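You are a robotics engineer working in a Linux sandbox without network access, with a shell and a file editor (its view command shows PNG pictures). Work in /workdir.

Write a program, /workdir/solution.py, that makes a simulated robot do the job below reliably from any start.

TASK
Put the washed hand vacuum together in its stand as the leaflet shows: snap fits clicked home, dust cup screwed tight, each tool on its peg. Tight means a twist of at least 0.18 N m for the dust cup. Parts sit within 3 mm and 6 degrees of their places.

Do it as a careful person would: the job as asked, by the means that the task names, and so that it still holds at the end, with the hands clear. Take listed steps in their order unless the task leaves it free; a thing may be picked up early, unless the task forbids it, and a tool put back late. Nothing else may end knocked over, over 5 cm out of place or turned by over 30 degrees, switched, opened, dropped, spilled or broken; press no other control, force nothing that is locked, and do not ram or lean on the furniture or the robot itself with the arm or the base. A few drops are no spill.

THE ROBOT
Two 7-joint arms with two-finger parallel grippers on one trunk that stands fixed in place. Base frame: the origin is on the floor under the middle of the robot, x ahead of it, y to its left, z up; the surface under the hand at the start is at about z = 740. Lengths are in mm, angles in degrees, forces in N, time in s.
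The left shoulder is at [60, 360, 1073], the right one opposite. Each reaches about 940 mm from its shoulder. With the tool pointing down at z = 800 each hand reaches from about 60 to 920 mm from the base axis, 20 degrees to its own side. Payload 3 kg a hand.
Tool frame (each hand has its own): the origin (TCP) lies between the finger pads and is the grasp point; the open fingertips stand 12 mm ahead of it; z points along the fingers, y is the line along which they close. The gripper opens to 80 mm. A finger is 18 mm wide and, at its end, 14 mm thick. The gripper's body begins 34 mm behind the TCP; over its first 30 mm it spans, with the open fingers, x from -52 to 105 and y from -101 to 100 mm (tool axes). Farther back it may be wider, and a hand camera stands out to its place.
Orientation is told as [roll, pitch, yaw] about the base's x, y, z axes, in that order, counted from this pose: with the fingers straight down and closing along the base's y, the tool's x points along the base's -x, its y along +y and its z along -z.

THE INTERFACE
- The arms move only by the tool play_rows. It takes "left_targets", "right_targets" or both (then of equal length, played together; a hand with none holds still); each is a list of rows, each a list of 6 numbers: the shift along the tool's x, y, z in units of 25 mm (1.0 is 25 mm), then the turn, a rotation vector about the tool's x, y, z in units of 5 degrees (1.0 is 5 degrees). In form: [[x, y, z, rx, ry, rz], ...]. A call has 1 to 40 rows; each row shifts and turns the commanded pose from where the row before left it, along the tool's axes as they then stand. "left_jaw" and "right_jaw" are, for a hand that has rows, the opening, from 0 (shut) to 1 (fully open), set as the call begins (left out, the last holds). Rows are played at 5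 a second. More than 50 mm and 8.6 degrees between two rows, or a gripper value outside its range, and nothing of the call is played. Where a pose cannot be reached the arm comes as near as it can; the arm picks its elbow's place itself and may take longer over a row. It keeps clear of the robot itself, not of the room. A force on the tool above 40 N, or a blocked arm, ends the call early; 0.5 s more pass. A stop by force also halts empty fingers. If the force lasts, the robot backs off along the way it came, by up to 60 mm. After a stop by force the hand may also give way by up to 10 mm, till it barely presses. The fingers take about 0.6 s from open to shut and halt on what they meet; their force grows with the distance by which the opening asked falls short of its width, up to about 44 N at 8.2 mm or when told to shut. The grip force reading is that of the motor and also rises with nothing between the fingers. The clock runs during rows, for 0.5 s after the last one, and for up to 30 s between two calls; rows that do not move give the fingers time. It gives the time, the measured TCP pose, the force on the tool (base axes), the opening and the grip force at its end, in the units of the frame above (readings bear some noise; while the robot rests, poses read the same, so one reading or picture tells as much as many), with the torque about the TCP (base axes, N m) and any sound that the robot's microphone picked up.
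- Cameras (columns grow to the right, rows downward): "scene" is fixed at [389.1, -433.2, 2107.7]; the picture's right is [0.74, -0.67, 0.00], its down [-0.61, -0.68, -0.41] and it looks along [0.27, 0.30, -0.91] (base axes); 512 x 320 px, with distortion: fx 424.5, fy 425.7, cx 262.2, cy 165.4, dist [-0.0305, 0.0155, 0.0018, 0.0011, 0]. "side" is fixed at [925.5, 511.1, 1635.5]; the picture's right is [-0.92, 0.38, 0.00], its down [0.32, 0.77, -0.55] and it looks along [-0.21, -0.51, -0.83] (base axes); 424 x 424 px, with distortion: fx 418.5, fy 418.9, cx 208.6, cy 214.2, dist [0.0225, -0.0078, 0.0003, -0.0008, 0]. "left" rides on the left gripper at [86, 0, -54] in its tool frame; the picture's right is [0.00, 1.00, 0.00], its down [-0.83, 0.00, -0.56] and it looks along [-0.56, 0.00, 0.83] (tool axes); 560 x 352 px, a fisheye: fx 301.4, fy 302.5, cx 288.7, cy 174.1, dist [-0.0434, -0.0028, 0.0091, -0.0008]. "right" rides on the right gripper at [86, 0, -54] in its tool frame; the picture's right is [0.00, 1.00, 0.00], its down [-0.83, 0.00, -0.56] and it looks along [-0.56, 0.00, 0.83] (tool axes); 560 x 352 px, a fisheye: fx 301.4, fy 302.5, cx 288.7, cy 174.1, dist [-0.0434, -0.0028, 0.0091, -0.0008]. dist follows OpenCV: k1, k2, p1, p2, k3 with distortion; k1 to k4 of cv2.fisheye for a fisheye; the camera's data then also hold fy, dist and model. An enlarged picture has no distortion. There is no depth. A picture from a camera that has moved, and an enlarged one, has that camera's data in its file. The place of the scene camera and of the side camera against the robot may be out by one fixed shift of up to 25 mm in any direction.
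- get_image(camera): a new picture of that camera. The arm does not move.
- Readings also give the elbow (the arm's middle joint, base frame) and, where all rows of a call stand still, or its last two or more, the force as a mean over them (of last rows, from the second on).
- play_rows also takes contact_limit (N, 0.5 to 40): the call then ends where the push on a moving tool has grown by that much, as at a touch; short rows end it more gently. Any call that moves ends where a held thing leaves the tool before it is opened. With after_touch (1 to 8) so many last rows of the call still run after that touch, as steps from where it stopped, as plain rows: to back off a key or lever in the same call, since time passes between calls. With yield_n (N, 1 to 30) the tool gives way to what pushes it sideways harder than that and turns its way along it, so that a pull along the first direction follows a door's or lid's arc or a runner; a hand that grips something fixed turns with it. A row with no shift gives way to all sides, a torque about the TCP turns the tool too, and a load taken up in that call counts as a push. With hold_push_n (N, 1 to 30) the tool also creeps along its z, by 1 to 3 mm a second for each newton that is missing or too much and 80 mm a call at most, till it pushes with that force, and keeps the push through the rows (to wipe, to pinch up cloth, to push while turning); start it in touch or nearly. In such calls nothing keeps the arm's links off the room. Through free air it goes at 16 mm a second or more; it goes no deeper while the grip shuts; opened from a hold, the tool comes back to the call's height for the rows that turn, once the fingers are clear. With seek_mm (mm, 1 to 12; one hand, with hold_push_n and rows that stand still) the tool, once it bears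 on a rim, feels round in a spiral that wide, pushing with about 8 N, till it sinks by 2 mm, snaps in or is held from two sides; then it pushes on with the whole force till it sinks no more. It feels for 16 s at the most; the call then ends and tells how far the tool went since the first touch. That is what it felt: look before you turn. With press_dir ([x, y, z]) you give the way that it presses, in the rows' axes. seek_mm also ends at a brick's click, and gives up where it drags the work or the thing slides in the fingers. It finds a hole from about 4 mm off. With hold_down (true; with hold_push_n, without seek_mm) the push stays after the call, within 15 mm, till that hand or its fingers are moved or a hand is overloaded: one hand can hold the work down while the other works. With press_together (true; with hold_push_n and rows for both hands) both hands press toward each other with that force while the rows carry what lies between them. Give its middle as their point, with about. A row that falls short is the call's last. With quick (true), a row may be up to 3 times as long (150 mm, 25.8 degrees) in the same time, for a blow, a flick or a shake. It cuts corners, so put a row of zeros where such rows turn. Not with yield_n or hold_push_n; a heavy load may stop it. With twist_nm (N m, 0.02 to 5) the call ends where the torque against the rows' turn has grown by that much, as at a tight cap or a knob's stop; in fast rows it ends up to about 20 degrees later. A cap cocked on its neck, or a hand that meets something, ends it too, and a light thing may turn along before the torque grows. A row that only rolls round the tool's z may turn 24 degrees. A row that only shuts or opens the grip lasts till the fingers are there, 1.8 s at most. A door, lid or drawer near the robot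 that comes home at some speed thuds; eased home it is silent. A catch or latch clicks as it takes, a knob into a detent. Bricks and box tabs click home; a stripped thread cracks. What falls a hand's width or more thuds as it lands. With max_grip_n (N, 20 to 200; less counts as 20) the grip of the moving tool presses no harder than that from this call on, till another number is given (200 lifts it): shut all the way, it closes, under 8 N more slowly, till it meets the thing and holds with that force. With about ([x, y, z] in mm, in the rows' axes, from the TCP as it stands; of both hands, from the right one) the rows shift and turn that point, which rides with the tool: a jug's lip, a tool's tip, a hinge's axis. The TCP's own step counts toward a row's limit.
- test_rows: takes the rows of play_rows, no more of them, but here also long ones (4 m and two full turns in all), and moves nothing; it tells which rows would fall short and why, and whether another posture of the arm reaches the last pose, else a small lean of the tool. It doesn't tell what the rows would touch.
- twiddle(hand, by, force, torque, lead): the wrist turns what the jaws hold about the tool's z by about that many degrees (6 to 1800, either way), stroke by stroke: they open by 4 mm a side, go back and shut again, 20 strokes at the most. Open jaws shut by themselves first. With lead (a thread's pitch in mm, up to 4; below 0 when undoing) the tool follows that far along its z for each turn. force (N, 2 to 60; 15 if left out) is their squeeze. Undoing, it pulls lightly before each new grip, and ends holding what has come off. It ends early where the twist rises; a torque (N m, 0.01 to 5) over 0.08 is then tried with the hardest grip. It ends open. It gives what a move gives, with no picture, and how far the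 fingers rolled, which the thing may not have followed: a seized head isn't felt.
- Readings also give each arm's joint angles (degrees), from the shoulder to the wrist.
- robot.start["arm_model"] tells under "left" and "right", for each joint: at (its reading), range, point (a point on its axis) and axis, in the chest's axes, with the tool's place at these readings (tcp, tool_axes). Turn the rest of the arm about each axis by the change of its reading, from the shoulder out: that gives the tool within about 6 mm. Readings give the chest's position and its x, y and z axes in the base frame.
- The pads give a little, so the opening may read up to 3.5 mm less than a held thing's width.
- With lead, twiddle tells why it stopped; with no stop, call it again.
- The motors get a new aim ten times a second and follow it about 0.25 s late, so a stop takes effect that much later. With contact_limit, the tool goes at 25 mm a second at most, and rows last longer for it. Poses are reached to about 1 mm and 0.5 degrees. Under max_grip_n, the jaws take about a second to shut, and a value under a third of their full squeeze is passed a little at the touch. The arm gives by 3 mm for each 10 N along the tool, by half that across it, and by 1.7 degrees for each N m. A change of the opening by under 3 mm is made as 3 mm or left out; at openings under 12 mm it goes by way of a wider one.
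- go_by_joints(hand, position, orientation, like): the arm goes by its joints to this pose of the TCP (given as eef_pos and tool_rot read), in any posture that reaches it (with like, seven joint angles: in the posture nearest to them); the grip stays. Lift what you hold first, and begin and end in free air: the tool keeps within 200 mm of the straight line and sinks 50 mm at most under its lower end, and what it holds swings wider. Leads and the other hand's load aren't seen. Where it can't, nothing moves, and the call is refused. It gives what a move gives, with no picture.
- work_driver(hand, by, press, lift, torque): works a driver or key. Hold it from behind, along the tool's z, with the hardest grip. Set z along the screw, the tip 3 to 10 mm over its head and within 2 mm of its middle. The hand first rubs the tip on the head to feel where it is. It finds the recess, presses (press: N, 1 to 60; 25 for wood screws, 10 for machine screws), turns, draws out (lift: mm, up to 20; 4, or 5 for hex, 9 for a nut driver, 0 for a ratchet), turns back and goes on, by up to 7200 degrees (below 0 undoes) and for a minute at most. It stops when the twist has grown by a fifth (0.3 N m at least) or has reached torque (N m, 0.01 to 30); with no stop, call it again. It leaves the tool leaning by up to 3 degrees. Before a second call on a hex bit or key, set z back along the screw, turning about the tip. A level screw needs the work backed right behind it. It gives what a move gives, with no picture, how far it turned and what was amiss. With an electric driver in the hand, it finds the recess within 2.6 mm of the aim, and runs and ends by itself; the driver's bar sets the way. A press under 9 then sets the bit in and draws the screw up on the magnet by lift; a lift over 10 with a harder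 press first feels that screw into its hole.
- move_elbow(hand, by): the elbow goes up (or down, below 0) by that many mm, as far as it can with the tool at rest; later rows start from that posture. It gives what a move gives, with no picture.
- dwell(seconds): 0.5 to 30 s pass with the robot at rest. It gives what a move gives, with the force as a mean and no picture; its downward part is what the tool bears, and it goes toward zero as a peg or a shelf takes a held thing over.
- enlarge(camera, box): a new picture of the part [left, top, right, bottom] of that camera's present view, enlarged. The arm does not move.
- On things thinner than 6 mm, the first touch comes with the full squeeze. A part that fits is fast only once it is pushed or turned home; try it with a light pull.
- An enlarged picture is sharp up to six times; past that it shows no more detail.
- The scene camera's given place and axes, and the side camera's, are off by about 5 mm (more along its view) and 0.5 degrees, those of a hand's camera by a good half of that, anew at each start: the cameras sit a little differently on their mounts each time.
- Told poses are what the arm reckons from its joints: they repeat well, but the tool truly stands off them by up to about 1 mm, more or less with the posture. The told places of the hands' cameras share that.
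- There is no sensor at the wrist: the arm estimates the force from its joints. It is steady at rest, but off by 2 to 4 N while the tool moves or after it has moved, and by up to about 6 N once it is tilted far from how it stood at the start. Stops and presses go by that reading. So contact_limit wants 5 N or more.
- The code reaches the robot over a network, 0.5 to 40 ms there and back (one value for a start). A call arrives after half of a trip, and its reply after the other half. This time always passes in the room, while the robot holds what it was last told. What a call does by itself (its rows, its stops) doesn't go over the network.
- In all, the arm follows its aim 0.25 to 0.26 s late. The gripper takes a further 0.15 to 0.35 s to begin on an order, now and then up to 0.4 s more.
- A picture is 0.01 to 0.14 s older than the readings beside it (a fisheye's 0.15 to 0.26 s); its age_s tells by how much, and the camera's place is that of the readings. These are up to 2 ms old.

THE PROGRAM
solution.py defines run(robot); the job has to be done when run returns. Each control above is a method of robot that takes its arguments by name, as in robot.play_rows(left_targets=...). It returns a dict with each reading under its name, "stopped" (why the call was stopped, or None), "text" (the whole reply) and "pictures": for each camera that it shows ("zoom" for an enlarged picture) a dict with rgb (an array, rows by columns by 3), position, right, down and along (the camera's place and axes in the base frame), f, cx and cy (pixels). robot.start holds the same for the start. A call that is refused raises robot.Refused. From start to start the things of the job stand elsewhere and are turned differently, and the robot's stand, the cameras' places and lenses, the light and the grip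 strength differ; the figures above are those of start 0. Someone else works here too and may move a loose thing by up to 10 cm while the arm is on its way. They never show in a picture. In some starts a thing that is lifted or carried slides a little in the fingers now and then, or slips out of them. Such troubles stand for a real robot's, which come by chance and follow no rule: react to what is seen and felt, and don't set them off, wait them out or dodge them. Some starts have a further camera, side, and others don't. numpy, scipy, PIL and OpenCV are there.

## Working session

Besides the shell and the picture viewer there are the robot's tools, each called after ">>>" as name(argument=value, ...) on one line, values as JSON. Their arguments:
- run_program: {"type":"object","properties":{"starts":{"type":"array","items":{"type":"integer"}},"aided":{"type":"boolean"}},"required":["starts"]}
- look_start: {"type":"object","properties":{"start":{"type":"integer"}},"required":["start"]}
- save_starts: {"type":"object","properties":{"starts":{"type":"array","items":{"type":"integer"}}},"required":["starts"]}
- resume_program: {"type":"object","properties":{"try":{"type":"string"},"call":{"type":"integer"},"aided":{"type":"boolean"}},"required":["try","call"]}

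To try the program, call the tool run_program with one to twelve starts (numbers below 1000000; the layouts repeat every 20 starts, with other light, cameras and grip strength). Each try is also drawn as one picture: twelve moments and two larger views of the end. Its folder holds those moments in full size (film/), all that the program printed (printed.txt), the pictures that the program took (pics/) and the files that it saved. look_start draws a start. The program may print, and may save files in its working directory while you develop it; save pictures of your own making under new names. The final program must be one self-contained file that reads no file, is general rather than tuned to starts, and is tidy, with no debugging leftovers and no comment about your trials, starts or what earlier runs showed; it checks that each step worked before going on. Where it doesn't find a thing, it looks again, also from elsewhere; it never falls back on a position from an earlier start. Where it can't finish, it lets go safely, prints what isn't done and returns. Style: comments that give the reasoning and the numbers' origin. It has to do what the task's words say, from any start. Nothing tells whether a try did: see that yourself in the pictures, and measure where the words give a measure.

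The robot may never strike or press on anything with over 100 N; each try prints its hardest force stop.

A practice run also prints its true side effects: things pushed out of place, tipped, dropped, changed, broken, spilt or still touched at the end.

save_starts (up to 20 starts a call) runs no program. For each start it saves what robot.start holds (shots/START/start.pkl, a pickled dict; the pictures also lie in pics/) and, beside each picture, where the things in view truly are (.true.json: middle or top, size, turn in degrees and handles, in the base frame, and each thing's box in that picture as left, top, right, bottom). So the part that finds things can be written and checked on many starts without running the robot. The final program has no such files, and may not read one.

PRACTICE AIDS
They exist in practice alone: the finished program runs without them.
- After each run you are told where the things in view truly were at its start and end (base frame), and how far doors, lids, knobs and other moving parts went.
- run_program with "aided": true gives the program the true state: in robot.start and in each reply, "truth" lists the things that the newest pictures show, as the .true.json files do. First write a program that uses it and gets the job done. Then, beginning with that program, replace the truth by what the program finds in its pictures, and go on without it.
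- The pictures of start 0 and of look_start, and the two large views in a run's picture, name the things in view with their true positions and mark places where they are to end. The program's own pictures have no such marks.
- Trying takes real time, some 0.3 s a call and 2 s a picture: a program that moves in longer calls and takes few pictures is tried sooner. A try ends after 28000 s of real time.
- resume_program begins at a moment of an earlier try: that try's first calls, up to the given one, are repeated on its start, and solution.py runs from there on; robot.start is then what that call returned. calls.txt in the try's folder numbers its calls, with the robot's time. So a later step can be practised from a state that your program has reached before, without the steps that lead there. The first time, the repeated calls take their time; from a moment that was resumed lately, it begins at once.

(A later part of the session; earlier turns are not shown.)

>>> run_program(starts=[1020,1021,1022,1023,1024,1025,1026,1027,1028,1029])

```text
start 1020: the program ran to its end; ended at 1863 s after 1084 calls; force stops 0; side effects: none; picture: runs/075_start1020/film.png
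truly, at the start (base frame, mm): battery pack middle [825.0, 358.0, 780.0], turned 67.0 degrees; sealing ring middle [761.0, 222.0, 760.0], turned -84.0 degrees; foam sleeve middle [666.0, 312.0, 764.0], turned -84.0 degrees; mesh strainer middle [664.0, 200.0, 768.0], turned -160.0 degrees; extension tube middle [819.0, -249.0, 796.0], turned -167.0 degrees; crevice nozzle middle [785.0, -319.0, 788.0], turned -13.0 degrees; dusting brush middle [717.0, -256.0, 772.0], turned 91.0 degrees; mattress nozzle middle [891.0, -448.0, 769.0], turned -29.0 degrees; motor unit middle [728.0, 305.0, 770.0], turned 150.0 degrees; pleated filter middle [830.0, 263.0, 758.0], turned -5.0 degrees; dust cup middle [846.0, -307.0, 771.0], turned 98.0 degrees; nose cone middle [652.0, -302.0, 765.0], turned -91.0 degrees; vacuum parts tray middle [756.0, 271.0, 751.0], turned -84.0 degrees; vacuum stand middle [778.0, -30.0, 763.0], turned -90.0 degrees; nozzle tray middle [753.0, -330.0, 745.0], turned -90.0 degrees
truly, at the end (base frame, mm): battery pack middle [778.0, 65.0, 794.0], turned 30.0 degrees; sealing ring middle [778.0, 65.0, 876.0], turned -109.0 degrees; foam sleeve middle [778.0, 64.0, 906.0], turned -121.0 degrees; mesh strainer middle [779.0, 65.0, 911.0], turned 177.0 degrees; extension tube middle [778.0, -4.0, 810.0], turned -107.0 degrees; crevice nozzle middle [778.0, -49.0, 802.0], turned -91.0 degrees; dusting brush middle [778.0, -95.0, 786.0], turned 151.0 degrees; mattress nozzle middle [778.0, -140.0, 789.0], turned -90.0 degrees; motor unit middle [778.0, 65.0, 859.0], turned 35.0 degrees; pleated filter middle [778.0, 65.0, 908.0], turned 92.0 degrees; dust cup middle [778.0, 65.0, 914.0], turned -147.0 degrees; nose cone middle [778.0, 65.0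, 960.0], turned -61.0 degrees
the motor isn't where it was
the mattress slipped out of the fingers
the mattress slipped out of the fingers
the mattress slipped out of the fingers
The vacuum is put together.

start 1021: the program ran to its end; ended at 1038 s after 642 calls; force stops 0; side effects: none; picture: runs/075_start1021/film.png
truly, at the start (base frame, mm): battery pack middle [729.0, 269.0, 780.0], turned 9.0 degrees; sealing ring middle [633.0, 156.0, 760.0], turned -94.0 degrees; foam sleeve middle [550.0, 277.0, 764.0], turned 79.0 degrees; mesh strainer middle [528.0, 221.0, 768.0], turned 22.0 degrees; extension tube middle [645.0, -529.0, 796.0], turned 168.0 degrees; crevice nozzle middle [562.0, -393.0, 788.0], turned -64.0 degrees; dusting brush middle [624.0, -472.0, 772.0], turned -64.0 degrees; mattress nozzle middle [649.0, -379.0, 775.0], turned 37.0 degrees; motor unit middle [640.0, 255.0, 787.0], turned -94.0 degrees; pleated filter middle [749.0, 193.0, 758.0], turned -119.0 degrees; dust cup middle [716.0, -371.0, 770.0], turned -38.0 degrees; nose cone middle [752.0, -510.0, 765.0], turned 92.0 degrees; vacuum parts tray middle [637.0, 205.0, 751.0], turned -94.0 degrees; vacuum stand middle [678.0, -130.0, 763.0], turned -90.0 degrees; nozzle tray middle [666.0, -441.0, 745.0], turned -84.0 degrees
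truly, at the end (base frame, mm): battery pack middle [678.0, -35.0, 794.0], turned -14.0 degrees; sealing ring middle [678.0, -35.0, 876.0], turned -99.0 degrees; foam sleeve middle [678.0, -36.0, 906.0], turned 8.0 degrees; mesh strainer middle [678.0, -35.0, 911.0], turned -16.0 degrees; extension tube middle [678.0, -105.0, 810.0], turned -86.0 degrees; crevice nozzle middle [678.0, -150.0, 802.0], turned 90.0 degrees; dusting brush middle [678.0, -195.0, 786.0], turned 26.0 degrees; mattress nozzle middle [678.0, -240.0, 789.0], turned 90.0 degrees; motor unit middle [678.0, -35.0, 859.0], turned -117.0 degrees; pleated filter middle [678.0, -35.0, 908.0], turned 75.0 degrees; dust cup middle [678.0, -35.0, 914.0], turned -94.0 degrees; nose cone middle [678.0, -35.0, 960.0], turned 136.0 degrees; nozzle tray middle [666.0, -441.0, 745.0], turned -84.0 degrees; vacuum parts tray middle [637.0, 206.0, 751.0], turned -94.0 degrees
truly, parts that move: desktop drawer slides from 0 (shut) to 200 (open) mm: 200 at the start, 200 to 200 on the way, 200 at the end
The vacuum is put together.

start 1022: the program ran to its end; ended at 1122 s after 719 calls; force stops 0; side effects: none; picture: runs/075_start1022/film.png
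truly, at the start (base frame, mm): battery pack middle [729.0, 393.0, 780.0], turned -137.0 degrees; sealing ring middle [633.0, 319.0, 760.0], turned -85.0 degrees; foam sleeve middle [540.0, 411.0, 764.0], turned -85.0 degrees; mesh strainer middle [565.0, 348.0, 768.0], turned -67.0 degrees; extension tube middle [683.0, -294.0, 796.0], turned -95.0 degrees; crevice nozzle middle [755.0, -212.0, 788.0], turned -156.0 degrees; dusting brush middle [552.0, -317.0, 772.0], turned -24.0 degrees; mattress nozzle middle [627.0, -218.0, 775.0], turned -136.0 degrees; motor unit middle [605.0, 435.0, 770.0], turned -4.0 degrees; pleated filter middle [578.0, 281.0, 758.0], turned 174.0 degrees; dust cup middle [723.0, -152.0, 770.0], turned -63.0 degrees; nose cone middle [550.0, -198.0, 765.0], turned 102.0 degrees; vacuum parts tray middle [629.0, 369.0, 751.0], turned -85.0 degrees; vacuum stand middle [678.0, 70.0, 763.0], turned -90.0 degrees; nozzle tray middle [653.0, -230.0, 745.0], turned -90.0 degrees
truly, at the end (base frame, mm): battery pack middle [678.0, 164.0, 794.0], turned -155.0 degrees; sealing ring middle [678.0, 165.0, 876.0], turned -104.0 degrees; foam sleeve middle [677.0, 165.0, 906.0], turned -90.0 degrees; mesh strainer middle [678.0, 164.0, 911.0], turned -85.0 degrees; extension tube middle [678.0, 95.0, 810.0], turned -19.0 degrees; crevice nozzle middle [678.0, 50.0, 802.0], turned -90.0 degrees; dusting brush middle [678.0, 5.0, 786.0], turned 36.0 degrees; mattress nozzle middle [678.0, -40.0, 789.0], turned -90.0 degrees; motor unit middle [678.0, 164.0, 859.0], turned -176.0 degrees; pleated filter middle [678.0, 164.0, 908.0], turned 61.0 degrees; dust cup middle [678.0, 164.0, 914.0], turned -74.0 degrees; nose cone middle [678.0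, 164.0, 960.0], turned 148.0 degrees; vacuum parts tray middle [629.0, 369.0, 751.0], turned -85.0 degrees; nozzle tray middle [653.0, -230.0, 745.0], turned -90.0 degrees
the motor isn't where it was
The vacuum is put together.

start 1023: the program ran to its end; ended at 1247 s after 778 calls; force stops 0; side effects: none; picture: runs/075_start1023/film.png
truly, at the start (base frame, mm): battery pack middle [839.0, 331.0, 780.0], turned -95.0 degrees; sealing ring middle [746.0, 239.0, 760.0], turned -95.0 degrees; foam sleeve middle [656.0, 354.0, 764.0], turned 43.0 degrees; mesh strainer middle [652.0, 284.0, 768.0], turned 47.0 degrees; extension tube middle [778.0, -355.0, 796.0], turned -86.0 degrees; crevice nozzle middle [686.0, -297.0, 788.0], turned -77.0 degrees; dusting brush middle [690.0, -428.0, 772.0], turned -114.0 degrees; mattress nozzle middle [797.0, -285.0, 775.0], turned -79.0 degrees; motor unit middle [736.0, 356.0, 770.0], turned -178.0 degrees; pleated filter middle [801.0, 222.0, 758.0], turned 27.0 degrees; dust cup middle [875.0, -298.0, 782.0], turned -91.0 degrees; nose cone middle [873.0, -398.0, 765.0], turned -91.0 degrees; vacuum parts tray middle [750.0, 288.0, 751.0], turned -95.0 degrees; vacuum stand middle [778.0, -30.0, 763.0], turned -90.0 degrees; nozzle tray middle [789.0, -346.0, 745.0], turned -91.0 degrees
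truly, at the end (base frame, mm): battery pack middle [778.0, 65.0, 794.0], turned -126.0 degrees; sealing ring middle [778.0, 65.0, 876.0], turned -113.0 degrees; foam sleeve middle [778.0, 65.0, 906.0], turned 0.0 degrees; mesh strainer middle [779.0, 66.0, 911.0], turned 48.0 degrees; extension tube middle [778.0, -4.0, 810.0], turned 4.0 degrees; crevice nozzle middle [778.0, -50.0, 802.0], turned 90.0 degrees; dusting brush middle [778.0, -95.0, 786.0], turned -40.0 degrees; mattress nozzle middle [778.0, -140.0, 789.0], turned -90.0 degrees; motor unit middle [778.0, 65.0, 859.0], turned 51.0 degrees; pleated filter middle [778.0, 65.0, 908.0], turned 98.0 degrees; dust cup middle [778.0, 65.0, 914.0], turned -71.0 degrees; nose cone middle [778.0, 65.0, 960.0], turned -62.0 degrees
the motor isn't where it was
The vacuum is put together.

start 1024: the program ran to its end; ended at 2102 s after 1256 calls; force stops 0; side effects: none; picture: runs/075_start1024/film.png
truly, at the start (base frame, mm): battery pack middle [832.0, 272.0, 780.0], turned -114.0 degrees; sealing ring middle [728.0, 236.0, 760.0], turned -100.0 degrees; foam sleeve middle [680.0, 367.0, 764.0], turned 97.0 degrees; mesh strainer middle [671.0, 274.0, 768.0], turned -75.0 degrees; extension tube middle [631.0, -256.0, 796.0], turned 122.0 degrees; crevice nozzle middle [685.0, -295.0, 788.0], turned -176.0 degrees; dusting brush middle [755.0, -278.0, 772.0], turned -86.0 degrees; mattress nozzle middle [764.0, -332.0, 775.0], turned 78.0 degrees; motor unit middle [746.0, 334.0, 787.0], turned -100.0 degrees; pleated filter middle [815.0, 348.0, 758.0], turned -9.0 degrees; dust cup middle [815.0, -283.0, 771.0], turned -132.0 degrees; nose cone middle [833.0, -396.0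, 765.0], turned -89.0 degrees; vacuum stand middle [778.0, -30.0, 763.0], turned -90.0 degrees; vacuum parts tray middle [737.0, 285.0, 751.0], turned -100.0 degrees; nozzle tray middle [748.0, -347.0, 745.0], turned -89.0 degrees
truly, at the end (base frame, mm): battery pack middle [778.0, 65.0, 794.0], turned -130.0 degrees; sealing ring middle [779.0, 65.0, 876.0], turned -117.0 degrees; foam sleeve middle [779.0, 64.0, 906.0], turned 66.0 degrees; mesh strainer middle [779.0, 64.0, 911.0], turned -92.0 degrees; extension tube middle [778.0, -4.0, 810.0], turned -149.0 degrees; crevice nozzle middle [778.0, -49.0, 802.0], turned -90.0 degrees; dusting brush middle [778.0, -94.0, 786.0], turned -56.0 degrees; mattress nozzle middle [777.0, -139.0, 789.0], turned -91.0 degrees; motor unit middle [778.0, 65.0, 859.0], turned -132.0 degrees; pleated filter middle [778.0, 65.0, 908.0], turned 97.0 degrees; dust cup middle [778.0, 65.0, 914.0], turned -44.0 degrees; nose cone middle [778.0, 65.0, 960.0], turned -45.0 degrees
the filter isn't where it was
the mattress slipped out of the fingers
the mattress slipped out of the fingers
the mattress slipped out of the fingers
The vacuum is put together.

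start 1025: the program ran to its end; ended at 1064 s after 664 calls; force stops 0; side effects: none; picture: runs/075_start1025/film.png
truly, at the start (base frame, mm): battery pack middle [812.0, 320.0, 780.0], turned -122.0 degrees; sealing ring middle [717.0, 221.0, 760.0], turned -89.0 degrees; foam sleeve middle [653.0, 335.0, 764.0], turned -4.0 degrees; mesh strainer middle [609.0, 207.0, 768.0], turned -56.0 degrees; extension tube middle [694.0, -436.0, 796.0], turned 168.0 degrees; crevice nozzle middle [601.0, -368.0, 788.0], turned -43.0 degrees; dusting brush middle [619.0, -428.0, 772.0], turned -176.0 degrees; mattress nozzle middle [720.0, -377.0, 775.0], turned 64.0 degrees; motor unit middle [716.0, 321.0, 787.0], turned -89.0 degrees; pleated filter middle [830.0, 200.0, 758.0], turned 62.0 degrees; dust cup middle [801.0, -328.0, 782.0], turned -89.0 degrees; nose cone middle [821.0, -441.0, 765.0], turned 17.0 degrees; vacuum stand middle [728.0, -80.0, 763.0], turned -90.0 degrees; nozzle tray middle [717.0, -379.0, 745.0], turned -89.0 degrees; vacuum parts tray middle [717.0, 271.0, 751.0], turned -89.0 degrees
truly, at the end (base frame, mm): battery pack middle [728.0, 15.0, 794.0], turned -139.0 degrees; sealing ring middle [727.0, 15.0, 876.0], turned -107.0 degrees; foam sleeve middle [727.0, 15.0, 906.0], turned -37.0 degrees; mesh strainer middle [727.0, 14.0, 911.0], turned -74.0 degrees; extension tube middle [728.0, -55.0, 810.0], turned -87.0 degrees; crevice nozzle middle [728.0, -100.0, 802.0], turned 90.0 degrees; dusting brush middle [728.0, -145.0, 786.0], turned -70.0 degrees; mattress nozzle middle [728.0, -190.0, 789.0], turned 90.0 degrees; motor unit middle [728.0, 15.0, 859.0], turned -121.0 degrees; pleated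 filter middle [728.0, 15.0, 908.0], turned 100.0 degrees; dust cup middle [728.0, 15.0, 914.0], turned -67.0 degrees; nose cone middle [728.0, 15.0, 960.0], turned 32.0 degrees; nozzle tray middle [717.0, -379.0, 745.0], turned -89.0 degrees
The vacuum is put together.

start 1026: the program ran to its end; ended at 1234 s after 755 calls; force stops 0; side effects: none; picture: runs/075_start1026/film.png
truly, at the start (base frame, mm): battery pack middle [754.0, 281.0, 780.0], turned -85.0 degrees; sealing ring middle [678.0, 173.0, 760.0], turned -85.0 degrees; foam sleeve middle [780.0, 228.0, 764.0], turned 94.0 degrees; mesh strainer middle [579.0, 200.0, 768.0], turned 0.0 degrees; extension tube middle [669.0, -325.0, 796.0], turned -95.0 degrees; crevice nozzle middle [548.0, -304.0, 788.0], turned -15.0 degrees; dusting brush middle [586.0, -467.0, 772.0], turned 102.0 degrees; mattress nozzle middle [607.0, -383.0, 775.0], turned 151.0 degrees; motor unit middle [688.0, 256.0, 771.0], turned 5.0 degrees; pleated filter middle [658.0, 308.0, 758.0], turned -100.0 degrees; dust cup middle [727.0, -350.0, 770.0], turned -106.0 degrees; nose cone middle [682.0, -461.0, 765.0], turned -136.0 degrees; vacuum parts tray middle [674.0, 223.0, 751.0], turned -85.0 degrees; vacuum stand middle [678.0, -80.0, 763.0], turned -90.0 degrees; nozzle tray middle [633.0, -396.0, 745.0], turned -92.0 degrees
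truly, at the end (base frame, mm): battery pack middle [677.0, 15.0, 794.0], turned -176.0 degrees; sealing ring middle [677.0, 14.0, 876.0], turned 178.0 degrees; foam sleeve middle [677.0, 15.0, 906.0], turned -8.0 degrees; mesh strainer middle [677.0, 14.0, 911.0], turned -100.0 degrees; extension tube middle [677.0, -55.0, 810.0], turned -140.0 degrees; crevice nozzle middle [678.0, -100.0, 802.0], turned 90.0 degrees; dusting brush middle [678.0, -145.0, 786.0], turned -166.0 degrees; mattress nozzle middle [678.0, -190.0, 789.0], turned 90.0 degrees; motor unit middle [677.0, 15.0, 859.0], turned 77.0 degrees; pleated filter middle [677.0, 15.0, 908.0], turned 15.0 degrees; dust cup middle [677.0, 15.0, 914.0], turned 168.0 degrees; nose cone middle [677.0, 15.0, 960.0], turned -91.0 degrees; nozzle tray middle [633.0, -396.0, 745.0], turned -92.0 degrees
the brush slipped out of the fingers
The vacuum is put together.

start 1027: the program ran to its end; ended at 1404 s after 881 calls; force stops 0; side effects: none; picture: runs/075_start1027/film.png
truly, at the start (base frame, mm): battery pack middle [740.0, 366.0, 780.0], turned -91.0 degrees; sealing ring middle [654.0, 267.0, 760.0], turned -91.0 degrees; foam sleeve middle [543.0, 388.0, 764.0], turned 73.0 degrees; mesh strainer middle [583.0, 284.0, 768.0], turned -116.0 degrees; extension tube middle [609.0, -340.0, 796.0], turned 91.0 degrees; crevice nozzle middle [648.0, -277.0, 788.0], turned -119.0 degrees; dusting brush middle [547.0, -356.0, 772.0], turned 85.0 degrees; mattress nozzle middle [641.0, -199.0, 775.0], turned 81.0 degrees; motor unit middle [623.0, 367.0, 770.0], turned -40.0 degrees; pleated filter middle [719.0, 248.0, 758.0], turned 50.0 degrees; dust cup middle [727.0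, -257.0, 770.0], turned -127.0 degrees; nose cone middle [693.0, -360.0, 765.0], turned 84.0 degrees; nozzle tray middle [650.0, -288.0, 745.0], turned -92.0 degrees; vacuum stand middle [678.0, 20.0, 763.0], turned -90.0 degrees; vacuum parts tray middle [655.0, 317.0, 751.0], turned -91.0 degrees
truly, at the end (base frame, mm): battery pack middle [678.0, 115.0, 794.0], turned -121.0 degrees; sealing ring middle [678.0, 114.0, 876.0], turned -106.0 degrees; foam sleeve middle [678.0, 114.0, 906.0], turned 47.0 degrees; mesh strainer middle [677.0, 114.0, 911.0], turned -132.0 degrees; extension tube middle [678.0, 46.0, 810.0], turned -179.0 degrees; crevice nozzle middle [678.0, 0.0, 802.0], turned -90.0 degrees; dusting brush middle [678.0, -45.0, 786.0], turned 175.0 degrees; mattress nozzle middle [678.0, -89.0, 789.0], turned 90.0 degrees; motor unit middle [678.0, 115.0, 859.0], turned 129.0 degrees; pleated filter middle [678.0, 115.0, 908.0], turned 131.0 degrees; dust cup middle [678.0, 115.0, 914.0], turned -138.0 degrees; nose cone middle [678.0, 115.0, 960.0], turned 123.0 degrees; vacuum parts tray middle [655.0, 317.0, 751.0], turned -91.0 degrees; nozzle tray middle [650.0, -288.0, 745.0], turned -92.0 degrees
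the filter slipped out of the fingers
the cone isn't where it was
the crevice slipped out of the fingers
The vacuum is put together.

start 1028: the program ran to its end; ended at 1075 s after 676 calls; force stops 0; side effects: none; picture: runs/075_start1028/film.png
truly, at the start (base frame, mm): battery pack middle [776.0, 239.0, 780.0], turned -89.0 degrees; sealing ring middle [693.0, 138.0, 760.0], turned -89.0 degrees; foam sleeve middle [589.0, 236.0, 764.0], turned -143.0 degrees; mesh strainer middle [582.0, 176.0, 768.0], turned -178.0 degrees; extension tube middle [702.0, -438.0, 796.0], turned 24.0 degrees; crevice nozzle middle [716.0, -361.0, 788.0], turned 172.0 degrees; dusting brush middle [591.0, -499.0, 772.0], turned 14.0 degrees; mattress nozzle middle [730.0, -516.0, 775.0], turned -179.0 degrees; motor unit middle [691.0, 238.0, 787.0], turned -89.0 degrees; pleated filter middle [777.0, 118.0, 758.0], turned 47.0 degrees; dust cup middle [773.0, -402.0, 770.0], turned 18.0 degrees; nose cone middle [792.0, -480.0, 765.0], turned -91.0 degrees; vacuum parts tray middle [692.0, 188.0, 751.0], turned -89.0 degrees; vacuum stand middle [728.0, -130.0, 763.0], turned -90.0 degrees; nozzle tray middle [708.0, -430.0, 745.0], turned -91.0 degrees
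truly, at the end (base frame, mm): battery pack middle [729.0, -35.0, 794.0], turned -104.0 degrees; sealing ring middle [729.0, -35.0, 876.0], turned -88.0 degrees; foam sleeve middle [729.0, -36.0, 906.0], turned -101.0 degrees; mesh strainer middle [729.0, -36.0, 911.0], turned 177.0 degrees; extension tube middle [729.0, -104.0, 810.0], turned 129.0 degrees; crevice nozzle middle [728.0, -150.0, 802.0], turned -90.0 degrees; dusting brush middle [728.0, -195.0, 786.0], turned 89.0 degrees; mattress nozzle middle [728.0, -239.0, 789.0], turned 90.0 degrees; motor unit middle [729.0, -35.0, 859.0], turned -104.0 degrees; pleated filter middle [729.0, -35.0, 908.0], turned 78.0 degrees; dust cup middle [729.0, -35.0, 914.0], turned -121.0 degrees; nose cone middle [729.0, -35.0, 960.0], turned -61.0 degrees; nozzle tray middle [708.0, -430.0, 745.0], turned -91.0 degrees
The vacuum is put together.

start 1029: the program ran to its end; ended at 988 s after 602 calls; force stops 0; side effects: none; picture: runs/075_start1029/film.png
truly, at the start (base frame, mm): battery pack middle [753.0, 224.0, 780.0], turned -95.0 degrees; sealing ring middle [660.0, 132.0, 760.0], turned -95.0 degrees; foam sleeve middle [580.0, 255.0, 764.0], turned 1.0 degrees; mesh strainer middle [741.0, 94.0, 768.0], turned -128.0 degrees; extension tube middle [630.0, -443.0, 796.0], turned -173.0 degrees; crevice nozzle middle [605.0, -345.0, 788.0], turned -176.0 degrees; dusting brush middle [576.0, -460.0, 772.0], turned 41.0 degrees; mattress nozzle middle [679.0, -407.0, 775.0], turned -30.0 degrees; motor unit middle [669.0, 232.0, 787.0], turned -95.0 degrees; pleated filter middle [740.0, 171.0, 758.0], turned -101.0 degrees; dust cup middle [746.0, -368.0, 782.0], turned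 -87.0 degrees; nose cone middle [767.0, -435.0, 765.0], turned -81.0 degrees; vacuum stand middle [678.0, -130.0, 763.0], turned -90.0 degrees; vacuum parts tray middle [664.0, 182.0, 751.0], turned -95.0 degrees; nozzle tray middle [664.0, -423.0, 745.0], turned -87.0 degrees; vacuum leaflet middle [939.0, -117.0, 873.0], turned -90.0 degrees
truly, at the end (base frame, mm): battery pack middle [678.0, -35.0, 794.0], turned -95.0 degrees; sealing ring middle [678.0, -35.0, 876.0], turned -94.0 degrees; foam sleeve middle [678.0, -35.0, 906.0], turned -14.0 degrees; mesh strainer middle [678.0, -35.0, 911.0], turned -128.0 degrees; extension tube middle [678.0, -105.0, 810.0], turned 156.0 degrees; crevice nozzle middle [678.0, -150.0, 802.0], turned -90.0 degrees; dusting brush middle [678.0, -195.0, 786.0], turned -124.0 degrees; mattress nozzle middle [678.0, -240.0, 789.0], turned -90.0 degrees; motor unit middle [678.0, -35.0, 859.0], turned -111.0 degrees; pleated filter middle [678.0, -35.0, 908.0], turned 48.0 degrees; dust cup middle [678.0, -35.0, 914.0], turned -63.0 degrees; nose cone middle [678.0, -35.0, 960.0], turned -50.0 degrees; nozzle tray middle [664.0, -422.0, 745.0], turned -87.0 degrees
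The vacuum is put together.
```

View /workdir/runs/075_start1024/film.png

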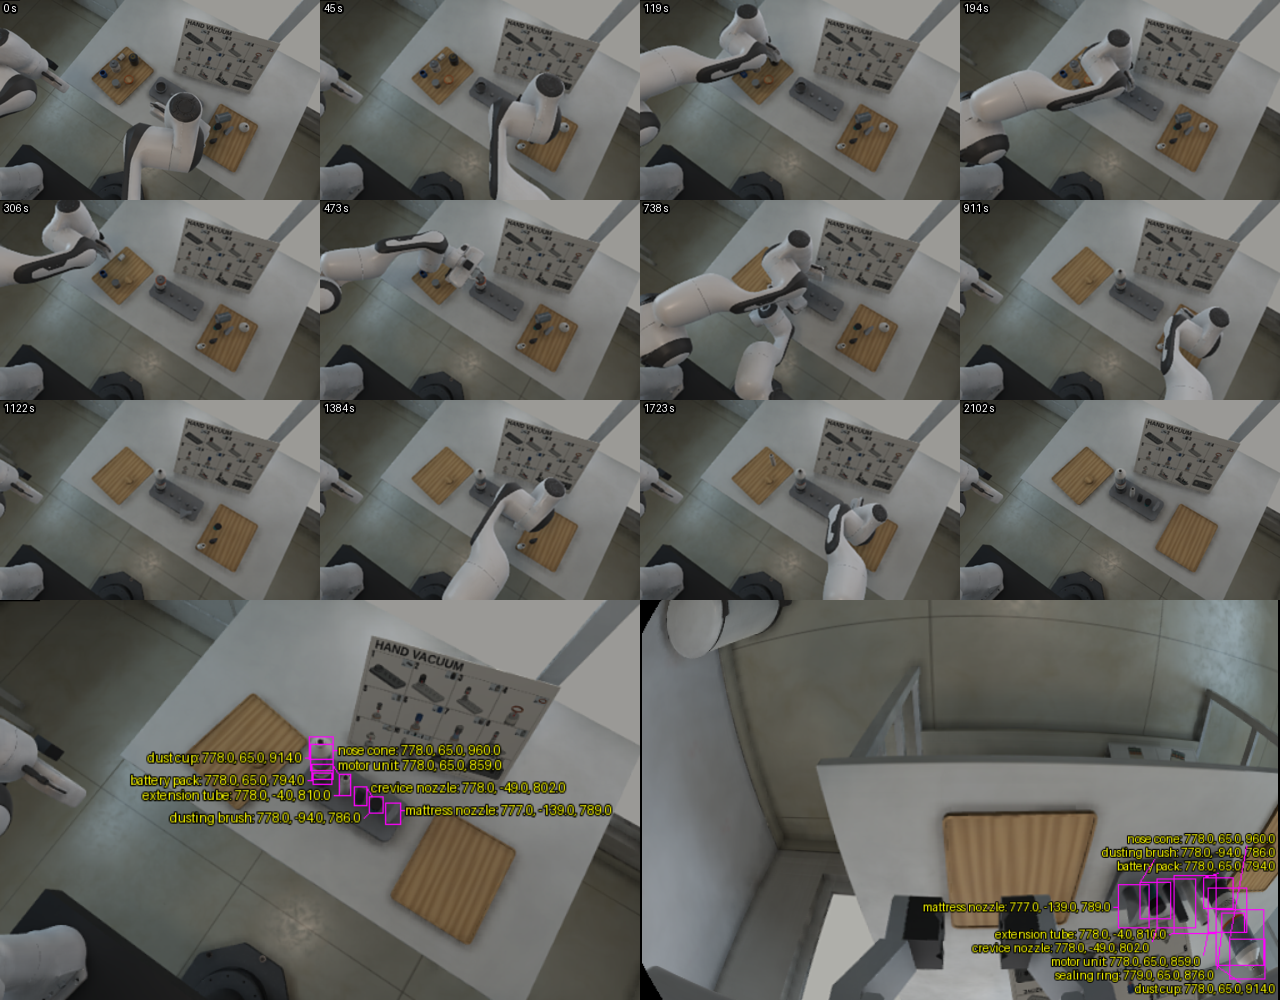

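>>> run_program(starts=[1030,1031,1032,1033,1034,1035,1036,1037,1038,1039])

```text
start 1030: the program ran to its end; ended at 1313 s after 823 calls; force stops 0; side effects: none; picture: runs/076_start1030/film.png
truly, at the start (base frame, mm): battery pack middle [838.0, 370.0, 780.0], turned -90.0 degrees; sealing ring middle [753.0, 270.0, 760.0], turned -90.0 degrees; foam sleeve middle [658.0, 343.0, 764.0], turned 151.0 degrees; mesh strainer middle [677.0, 262.0, 768.0], turned -128.0 degrees; extension tube middle [702.0, -275.0, 796.0], turned -152.0 degrees; crevice nozzle middle [650.0, -186.0, 788.0], turned 35.0 degrees; dusting brush middle [771.0, -289.0, 772.0], turned -178.0 degrees; mattress nozzle middle [627.0, -263.0, 775.0], turned 118.0 degrees; motor unit middle [758.0, 386.0, 770.0], turned 139.0 degrees; pleated filter middle [820.0, 240.0, 758.0], turned -17.0 degrees; dust cup middle [790.0, -214.0, 770.0], turned -120.0 degrees; nose cone middle [850.0, -294.0, 765.0], turned -81.0 degrees; nozzle tray middle [744.0, -271.0, 745.0], turned -86.0 degrees; vacuum parts tray middle [753.0, 320.0, 751.0], turned -90.0 degrees; vacuum stand middle [778.0, 20.0, 763.0], turned -90.0 degrees
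truly, at the end (base frame, mm): battery pack middle [779.0, 115.0, 794.0], turned -109.0 degrees; sealing ring middle [779.0, 115.0, 876.0], turned -124.0 degrees; foam sleeve middle [778.0, 115.0, 906.0], turned 134.0 degrees; mesh strainer middle [779.0, 115.0, 911.0], turned -132.0 degrees; extension tube middle [778.0, 45.0, 810.0], turned -92.0 degrees; crevice nozzle middle [778.0, 0.0, 802.0], turned -91.0 degrees; dusting brush middle [778.0, -45.0, 786.0], turned -149.0 degrees; mattress nozzle middle [778.0, -89.0, 789.0], turned 90.0 degrees; motor unit middle [779.0, 115.0, 859.0], turned 76.0 degrees; pleated filter middle [779.0, 115.0, 908.0], turned 76.0 degrees; dust cup middle [779.0, 115.0, 914.0], turned -89.0 degrees; nose cone middle [779.0, 115.0, 960.0], turned -62.0 degrees
the motor isn't where it was
the filter isn't where it was
The vacuum is put together.

start 1031: the program ran to its end; ended at 1023 s after 623 calls; force stops 0; side effects: none; picture: runs/076_start1031/film.png
truly, at the start (base frame, mm): battery pack middle [737.0, 226.0, 780.0], turned -88.0 degrees; sealing ring middle [655.0, 123.0, 760.0], turned -88.0 degrees; foam sleeve middle [568.0, 90.0, 764.0], turned 4.0 degrees; mesh strainer middle [564.0, 149.0, 768.0], turned -139.0 degrees; extension tube middle [652.0, -415.0, 796.0], turned 122.0 degrees; crevice nozzle middle [596.0, -355.0, 788.0], turned -122.0 degrees; dusting brush middle [573.0, -426.0, 772.0], turned 75.0 degrees; mattress nozzle middle [538.0, -327.0, 775.0], turned -168.0 degrees; motor unit middle [652.0, 223.0, 787.0], turned -88.0 degrees; pleated filter middle [719.0, 161.0, 758.0], turned 51.0 degrees; dust cup middle [751.0, -385.0, 770.0], turned 72.0 degrees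; nose cone middle [736.0, -463.0, 765.0], turned -92.0 degrees; vacuum stand middle [678.0, -130.0, 763.0], turned -90.0 degrees; vacuum parts tray middle [653.0, 173.0, 751.0], turned -88.0 degrees; nozzle tray middle [653.0, -410.0, 745.0], turned -92.0 degrees; vacuum leaflet middle [953.0, -215.0, 873.0], turned -91.0 degrees
truly, at the end (base frame, mm): battery pack middle [678.0, -35.0, 794.0], turned -109.0 degrees; sealing ring middle [677.0, -35.0, 876.0], turned -92.0 degrees; foam sleeve middle [677.0, -35.0, 906.0], turned -18.0 degrees; mesh strainer middle [678.0, -35.0, 911.0], turned -161.0 degrees; extension tube middle [678.0, -105.0, 810.0], turned 77.0 degrees; crevice nozzle middle [678.0, -149.0, 802.0], turned -90.0 degrees; dusting brush middle [678.0, -195.0, 786.0], turned 106.0 degrees; mattress nozzle middle [678.0, -240.0, 789.0], turned -90.0 degrees; motor unit middle [678.0, -35.0, 859.0], turned -110.0 degrees; pleated filter middle [678.0, -35.0, 908.0], turned 124.0 degrees; dust cup middle [678.0, -35.0, 914.0], turned -82.0 degrees; nose cone middle [678.0, -35.0, 960.0], turned -63.0 degrees; nozzle tray middle [653.0, -410.0, 745.0], turned -92.0 degrees
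The vacuum is put together.

start 1032: the program ran to its end; ended at 1249 s after 797 calls; force stops 0; side effects: none; picture: runs/076_start1032/film.png
truly, at the start (base frame, mm): battery pack middle [745.0, 299.0, 780.0], turned -87.0 degrees; sealing ring middle [653.0, 270.0, 760.0], turned -90.0 degrees; foam sleeve middle [543.0, 378.0, 764.0], turned -30.0 degrees; mesh strainer middle [579.0, 315.0, 768.0], turned -141.0 degrees; extension tube middle [697.0, -277.0, 796.0], turned -121.0 degrees; crevice nozzle middle [586.0, -283.0, 788.0], turned -120.0 degrees; dusting brush middle [502.0, -99.0, 766.0], turned 111.0 degrees; mattress nozzle middle [593.0, -352.0, 775.0], turned 175.0 degrees; motor unit middle [723.0, 371.0, 771.0], turned -108.0 degrees; pleated filter middle [707.0, 261.0, 759.0], turned -35.0 degrees; dust cup middle [748.0, -221.0, 782.0], turned -90.0 degrees; nose cone middle [763.0, -308.0, 765.0], turned 8.0 degrees; vacuum stand middle [678.0, 20.0, 763.0], turned -90.0 degrees; vacuum parts tray middle [653.0, 320.0, 751.0], turned -90.0 degrees; nozzle tray middle [662.0, -270.0, 745.0], turned -90.0 degrees
truly, at the end (base frame, mm): battery pack middle [677.0, 115.0, 794.0], turned -89.0 degrees; sealing ring middle [678.0, 115.0, 876.0], turned -123.0 degrees; foam sleeve middle [677.0, 115.0, 906.0], turned -63.0 degrees; mesh strainer middle [678.0, 115.0, 911.0], turned -173.0 degrees; extension tube middle [678.0, 45.0, 810.0], turned -45.0 degrees; crevice nozzle middle [678.0, 0.0, 802.0], turned -90.0 degrees; dusting brush middle [678.0, -45.0, 786.0], turned 168.0 degrees; mattress nozzle middle [678.0, -90.0, 789.0], turned 90.0 degrees; motor unit middle [677.0, 115.0, 859.0],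 turned 69.0 degrees; pleated filter middle [677.0, 115.0, 908.0], turned -84.0 degrees; dust cup middle [677.0, 115.0, 914.0], turned -84.0 degrees; nose cone middle [677.0, 115.0, 960.0], turned 35.0 degrees; vacuum parts tray middle [653.0, 320.0, 751.0], turned -90.0 degrees; nozzle tray middle [662.0, -271.0, 745.0], turned -90.0 degrees
the foam isn't where it was
the brush slipped out of the fingers
The vacuum is put together.

start 1033: the program ran to its end; ended at 1246 s after 792 calls; force stops 0; side effects: none; picture: runs/076_start1033/film.png
truly, at the start (base frame, mm): battery pack middle [615.0, 385.0, 780.0], turned -27.0 degrees; sealing ring middle [684.0, 247.0, 760.0], turned -106.0 degrees; foam sleeve middle [795.0, 254.0, 764.0], turned -27.0 degrees; mesh strainer middle [622.0, 288.0, 768.0], turned 153.0 degrees; extension tube middle [727.0, -218.0, 796.0], turned -8.0 degrees; crevice nozzle middle [742.0, -342.0, 788.0], turned -110.0 degrees; dusting brush middle [655.0, -287.0, 772.0], turned -73.0 degrees; mattress nozzle middle [620.0, -233.0, 775.0], turned -97.0 degrees; motor unit middle [702.0, 345.0, 770.0], turned -49.0 degrees; pleated filter middle [777.0, 187.0, 758.0], turned -177.0 degrees; dust cup middle [836.0, -281.0, 770.0], turned 162.0 degrees; nose cone middle [682.0, -361.0, 765.0], turned -96.0 degrees; vacuum parts tray middle [697.0, 296.0, 751.0], turned -106.0 degrees; vacuum stand middle [728.0, -30.0, 763.0], turned -90.0 degrees; nozzle tray middle [730.0, -310.0, 745.0], turned -90.0 degrees
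truly, at the end (base frame, mm): battery pack middle [728.0, 66.0, 794.0], turned -60.0 degrees; sealing ring middle [728.0, 66.0, 876.0], turned -138.0 degrees; foam sleeve middle [728.0, 66.0, 906.0], turned -45.0 degrees; mesh strainer middle [728.0, 66.0, 911.0], turned 136.0 degrees; extension tube middle [728.0, -4.0, 810.0], turned 67.0 degrees; crevice nozzle middle [728.0, -49.0, 802.0], turned -90.0 degrees; dusting brush middle [728.0, -94.0, 786.0], turned -134.0 degrees; mattress nozzle middle [728.0, -140.0, 789.0], turned -90.0 degrees; motor unit middle [728.0, 66.0, 859.0], turned 168.0 degrees; pleated filter middle [728.0, 66.0, 908.0], turned 95.0 degrees; dust cup middle [728.0, 66.0, 914.0], turned -97.0 degrees; nose cone middle [728.0, 66.0, 960.0], turned -67.0 degrees; vacuum parts tray middle [697.0, 296.0, 751.0], turned -106.0 degrees
the motor isn't where it was
the brush isn't where it was
The vacuum is put together.

start 1034: the program ran to its end; ended at 1307 s after 819 calls; force stops 0; side effects: none; picture: runs/076_start1034/film.png
truly, at the start (base frame, mm): battery pack middle [848.0, 340.0, 780.0], turned -113.0 degrees; sealing ring middle [748.0, 266.0, 760.0], turned -98.0 degrees; foam sleeve middle [679.0, 377.0, 764.0], turned -98.0 degrees; mesh strainer middle [664.0, 278.0, 768.0], turned -98.0 degrees; extension tube middle [641.0, -256.0, 796.0], turned -69.0 degrees; crevice nozzle middle [651.0, -326.0, 788.0], turned -13.0 degrees; dusting brush middle [709.0, -306.0, 772.0], turned -37.0 degrees; mattress nozzle middle [753.0, -218.0, 775.0], turned -99.0 degrees; motor unit middle [763.0, 365.0, 787.0], turned -98.0 degrees; pleated filter middle [659.0, 333.0, 758.0], turned 71.0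 degrees; dust cup middle [837.0, -231.0, 782.0], turned -99.0 degrees; nose cone middle [658.0, -173.0, 765.0], turned 163.0 degrees; nozzle tray middle [746.0, -268.0, 745.0], turned -99.0 degrees; vacuum stand middle [778.0, 20.0, 763.0], turned -90.0 degrees; vacuum parts tray middle [756.0, 315.0, 751.0], turned -98.0 degrees
truly, at the end (base frame, mm): battery pack middle [777.0, 115.0, 794.0], turned -157.0 degrees; sealing ring middle [777.0, 115.0, 876.0], turned -115.0 degrees; foam sleeve middle [778.0, 115.0, 906.0], turned -106.0 degrees; mesh strainer middle [778.0, 115.0, 911.0], turned -118.0 degrees; extension tube middle [778.0, 46.0, 810.0], turned -8.0 degrees; crevice nozzle middle [778.0, 0.0, 802.0], turned -90.0 degrees; dusting brush middle [778.0, -44.0, 786.0], turned -142.0 degrees; mattress nozzle middle [778.0, -90.0, 789.0], turned -91.0 degrees; motor unit middle [777.0, 115.0, 859.0], turned -129.0 degrees; pleated filter middle [777.0, 115.0, 908.0], turned 56.0 degrees; dust cup middle [777.0, 115.0, 914.0], turned -30.0 degrees; nose cone middle [777.0, 115.0, 960.0], turned -167.0 degrees
the battery slipped out of the fingers
the foam isn't in the fingers as it should be
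The vacuum is put together.

start 1035: the program ran to its end; ended at 1480 s after 949 calls; force stops 0; side effects: none; picture: runs/076_start1035/film.png
truly, at the start (base frame, mm): battery pack middle [774.0, 432.0, 780.0], turned -81.0 degrees; sealing ring middle [706.0, 320.0, 760.0], turned -81.0 degrees; foam sleeve middle [648.0, 450.0, 764.0], turned -170.0 degrees; mesh strainer middle [582.0, 396.0, 768.0], turned 59.0 degrees; extension tube middle [642.0, -180.0, 796.0], turned 55.0 degrees; crevice nozzle middle [685.0, -236.0, 788.0], turned 140.0 degrees; dusting brush middle [595.0, -311.0, 772.0], turned -179.0 degrees; mattress nozzle middle [600.0, -254.0, 775.0], turned 118.0 degrees; motor unit middle [713.0, 389.0, 770.0], turned -52.0 degrees; pleated filter middle [797.0, 373.0, 758.0], turned 172.0 degrees; dust cup middle [784.0, -177.0, 782.0], turned -84.0 degrees; nose cone middle [799.0, -249.0, 765.0], turned -148.0 degrees; vacuum parts tray middle [698.0, 369.0, 751.0], turned -81.0 degrees; vacuum stand middle [728.0, 70.0, 763.0], turned -90.0 degrees; nozzle tray middle [705.0, -235.0, 745.0], turned -84.0 degrees
truly, at the end (base frame, mm): battery pack middle [728.0, 165.0, 794.0], turned -154.0 degrees; sealing ring middle [728.0, 165.0, 876.0], turned -157.0 degrees; foam sleeve middle [728.0, 164.0, 906.0], turned 101.0 degrees; mesh strainer middle [728.0, 164.0, 911.0], turned -15.0 degrees; extension tube middle [728.0, 95.0, 810.0], turned -159.0 degrees; crevice nozzle middle [728.0, 50.0, 802.0], turned 90.0 degrees; dusting brush middle [728.0, 5.0, 786.0], turned -119.0 degrees; mattress nozzle middle [728.0, -40.0, 789.0], turned 90.0 degrees; motor unit middle [728.0, 165.0, 859.0],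 turned 109.0 degrees; pleated filter middle [728.0, 165.0, 908.0], turned 43.0 degrees; dust cup middle [728.0, 165.0, 914.0], turned -91.0 degrees; nose cone middle [728.0, 165.0, 960.0], turned -119.0 degrees; vacuum parts tray middle [698.0, 369.0, 751.0], turned -81.0 degrees
the filter slipped out of the fingers
the crevice slipped out of the fingers
the tube slipped out of the fingers
The vacuum is put together.

start 1036: the program ran to its end; ended at 1089 s after 667 calls; force stops 0; side effects: none; picture: runs/076_start1036/film.png
truly, at the start (base frame, mm): battery pack middle [742.0, 368.0, 780.0], turned 175.0 degrees; sealing ring middle [630.0, 279.0, 760.0], turned -96.0 degrees; foam sleeve middle [573.0, 344.0, 764.0], turned -70.0 degrees; mesh strainer middle [541.0, 411.0, 768.0], turned 76.0 degrees; extension tube middle [621.0, -229.0, 796.0], turned -166.0 degrees; crevice nozzle middle [801.0, -174.0, 782.0], turned 137.0 degrees; dusting brush middle [620.0, -333.0, 772.0], turned 64.0 degrees; mattress nozzle middle [555.0, -237.0, 775.0], turned -56.0 degrees; motor unit middle [675.0, 382.0, 770.0], turned -28.0 degrees; pleated filter middle [736.0, 244.0, 758.0], turned -79.0 degrees; dust cup middle [722.0, -257.0, 770.0], turned -124.0 degrees; nose cone middle [696.0, -355.0, 765.0], turned 125.0 degrees; nozzle tray middle [652.0, -280.0, 745.0], turned -91.0 degrees; vacuum parts tray middle [635.0, 329.0, 751.0], turned -96.0 degrees; vacuum stand middle [678.0, 20.0, 763.0], turned -90.0 degrees; vacuum leaflet middle [944.0, 52.0, 873.0], turned -87.0 degrees
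truly, at the end (base frame, mm): battery pack middle [678.0, 115.0, 794.0], turned 144.0 degrees; sealing ring middle [678.0, 115.0, 876.0], turned -112.0 degrees; foam sleeve middle [678.0, 116.0, 906.0], turned -103.0 degrees; mesh strainer middle [678.0, 115.0, 911.0], turned 46.0 degrees; extension tube middle [678.0, 45.0, 810.0], turned -91.0 degrees; crevice nozzle middle [678.0, 0.0, 802.0], turned -90.0 degrees; dusting brush middle [678.0, -45.0, 786.0], turned 94.0 degrees; mattress nozzle middle [678.0, -90.0, 789.0], turned 89.0 degrees; motor unit middle [678.0, 115.0, 859.0], turned 176.0 degrees; pleated filter middle [678.0, 115.0, 908.0], turned 81.0 degrees; dust cup middle [678.0, 115.0, 914.0], turned -113.0 degrees; nose cone middle [678.0, 115.0, 960.0], turned 170.0 degrees; vacuum parts tray middle [635.0, 329.0, 751.0], turned -96.0 degrees; nozzle tray middle [652.0, -280.0, 745.0], turned -91.0 degrees
The vacuum is put together.

start 1037: the program ran to its end; ended at 1008 s after 631 calls; force stops 0; side effects: none; picture: runs/076_start1037/film.png
truly, at the start (base frame, mm): battery pack middle [746.0, 303.0, 780.0], turned -152.0 degrees; sealing ring middle [676.0, 173.0, 760.0], turned -86.0 degrees; foam sleeve middle [572.0, 253.0, 764.0], turned -74.0 degrees; mesh strainer middle [573.0, 150.0, 768.0], turned -50.0 degrees; extension tube middle [629.0, -390.0, 796.0], turned -35.0 degrees; crevice nozzle middle [594.0, -331.0, 788.0], turned -157.0 degrees; dusting brush middle [681.0, -471.0, 772.0], turned -155.0 degrees; mattress nozzle middle [551.0, -419.0, 775.0], turned -121.0 degrees; motor unit middle [647.0, 260.0, 770.0], turned -118.0 degrees; pleated filter middle [752.0, 230.0, 758.0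], turned 179.0 degrees; dust cup middle [738.0, -330.0, 782.0], turned -90.0 degrees; nose cone middle [714.0, -407.0, 765.0], turned -99.0 degrees; vacuum parts tray middle [673.0, 223.0, 751.0], turned -86.0 degrees; vacuum stand middle [678.0, -80.0, 763.0], turned -90.0 degrees; nozzle tray middle [653.0, -380.0, 745.0], turned -90.0 degrees
truly, at the end (base frame, mm): battery pack middle [677.0, 15.0, 794.0], turned 178.0 degrees; sealing ring middle [677.0, 15.0, 876.0], turned -102.0 degrees; foam sleeve middle [677.0, 15.0, 906.0], turned -89.0 degrees; mesh strainer middle [677.0, 15.0, 911.0], turned -51.0 degrees; extension tube middle [678.0, -55.0, 810.0], turned 54.0 degrees; crevice nozzle middle [678.0, -100.0, 802.0], turned -90.0 degrees; dusting brush middle [678.0, -145.0, 786.0], turned -81.0 degrees; mattress nozzle middle [678.0, -190.0, 789.0], turned -91.0 degrees; motor unit middle [677.0, 15.0, 859.0], turned 129.0 degrees; pleated filter middle [677.0, 15.0, 908.0], turned 84.0 degrees; dust cup middle [677.0, 15.0, 914.0], turned -67.0 degrees; nose cone middle [677.0, 15.0, 960.0], turned -101.0 degrees; nozzle tray middle [653.0, -380.0, 745.0], turned -90.0 degrees
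The vacuum is put together.

start 1038: the program ran to its end; ended at 1256 s after 794 calls; force stops 0; side effects: none; picture: runs/076_start1038/film.png
truly, at the start (base frame, mm): battery pack middle [798.0, 293.0, 780.0], turned -98.0 degrees; sealing ring middle [700.0, 205.0, 760.0], turned -98.0 degrees; foam sleeve middle [629.0, 280.0, 764.0], turned 157.0 degrees; mesh strainer middle [616.0, 217.0, 768.0], turned -98.0 degrees; extension tube middle [720.0, -250.0, 796.0], turned 93.0 degrees; crevice nozzle middle [582.0, -231.0, 782.0], turned 22.0 degrees; dusting brush middle [672.0, -420.0, 772.0], turned -74.0 degrees; mattress nozzle middle [635.0, -328.0, 775.0], turned -10.0 degrees; motor unit middle [717.0, 330.0, 770.0], turned 4.0 degrees; pleated filter middle [817.0, 200.0, 758.0], turned 69.0 degrees; dust cup middle [800.0, -270.0, 770.0], turned 88.0 degrees; nose cone middle [813.0, -416.0, 765.0], turned -20.0 degrees; vacuum stand middle [728.0, -30.0, 763.0], turned -90.0 degrees; nozzle tray middle [728.0, -342.0, 745.0], turned -90.0 degrees; vacuum parts tray middle [707.0, 255.0, 751.0], turned -98.0 degrees; vacuum leaflet middle [984.0, -30.0, 873.0], turned -91.0 degrees
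truly, at the end (base frame, mm): battery pack middle [727.0, 65.0, 794.0], turned -129.0 degrees; sealing ring middle [727.0, 65.0, 876.0], turned -113.0 degrees; foam sleeve middle [728.0, 65.0, 906.0], turned 97.0 degrees; mesh strainer middle [728.0, 64.0, 911.0], turned -112.0 degrees; extension tube middle [728.0, -5.0, 810.0], turned 168.0 degrees; crevice nozzle middle [728.0, -50.0, 802.0], turned 90.0 degrees; dusting brush middle [728.0, -95.0, 786.0], turned -15.0 degrees; mattress nozzle middle [728.0, -140.0, 789.0], turned -90.0 degrees; motor unit middle [727.0, 65.0, 859.0], turned 127.0 degrees; pleated filter middle [727.0, 65.0, 908.0], turned 89.0 degrees; dust cup middle [727.0, 65.0, 914.0], turned -105.0 degrees; nose cone middle [727.0, 65.0, 960.0], turned 163.0 degrees; nozzle tray middle [728.0, -342.0, 745.0], turned -90.0 degrees
the motor isn't where it was
the cone slipped out of the fingers
The vacuum is put together.

start 1039: the program ran to its end; ended at 1465 s after 922 calls; force stops 0; side effects: none; picture: runs/076_start1039/film.png
truly, at the start (base frame, mm): battery pack middle [788.0, 380.0, 780.0], turned 0.0 degrees; sealing ring middle [703.0, 270.0, 760.0], turned -90.0 degrees; foam sleeve middle [640.0, 408.0, 764.0], turned 8.0 degrees; mesh strainer middle [630.0, 313.0, 768.0], turned 103.0 degrees; extension tube middle [674.0, -290.0, 796.0], turned -120.0 degrees; crevice nozzle middle [731.0, -273.0, 788.0], turned -134.0 degrees; dusting brush middle [625.0, -367.0, 772.0], turned 15.0 degrees; mattress nozzle middle [613.0, -302.0, 775.0], turned -121.0 degrees; motor unit middle [714.0, 370.0, 770.0], turned 108.0 degrees; pleated filter middle [773.0, 278.0, 758.0], turned 163.0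 degrees; dust cup middle [674.0, -203.0, 770.0], turned -68.0 degrees; nose cone middle [787.0, -335.0, 765.0], turned -94.0 degrees; vacuum parts tray middle [703.0, 320.0, 751.0], turned -90.0 degrees; nozzle tray middle [705.0, -280.0, 745.0], turned -94.0 degrees; vacuum stand middle [728.0, 20.0, 763.0], turned -90.0 degrees
truly, at the end (base frame, mm): battery pack middle [728.0, 115.0, 794.0], turned -97.0 degrees; sealing ring middle [728.0, 115.0, 876.0], turned -147.0 degrees; foam sleeve middle [727.0, 115.0, 906.0], turned -55.0 degrees; mesh strainer middle [727.0, 115.0, 911.0], turned 36.0 degrees; extension tube middle [728.0, 45.0, 810.0], turned -45.0 degrees; crevice nozzle middle [728.0, 0.0, 802.0], turned -90.0 degrees; dusting brush middle [728.0, -45.0, 786.0], turned 73.0 degrees; mattress nozzle middle [728.0, -90.0, 789.0], turned -91.0 degrees; motor unit middle [728.0, 115.0, 859.0], turned -28.0 degrees; pleated filter middle [728.0, 115.0, 908.0], turned 56.0 degrees; dust cup middle [728.0, 115.0, 914.0], turned 27.0 degrees; nose cone middle [728.0, 115.0, 960.0], turned -65.0 degrees; vacuum parts tray middle [703.0, 320.0, 751.0], turned -90.0 degrees; nozzle tray middle [705.0, -280.0, 745.0], turned -94.0 degrees
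the battery slipped out of the fingers
the battery slipped out of the fingers
the ring isn't in the fingers as it should be
The vacuum is put together.
```

```bash
cd /workdir; md5sum solution.py dev/final_v4.py; cat runs/07[56]_start10*/printed.txt | sed -E 's/the [a-z]+ (slipped|isn)/X \1/' | sort | uniq -c; grep -l slipped runs/07[56]_start10*/printed.txt | wc -l
```

```text
03dbb4216f116c515815bb9b1f567610  solution.py
03dbb4216f116c515815bb9b1f567610  dev/final_v4.py
     20 The vacuum is put together.
      2 X isn't in the fingers as it should be
     11 X isn't where it was
     17 X slipped out of the fingers
9
```

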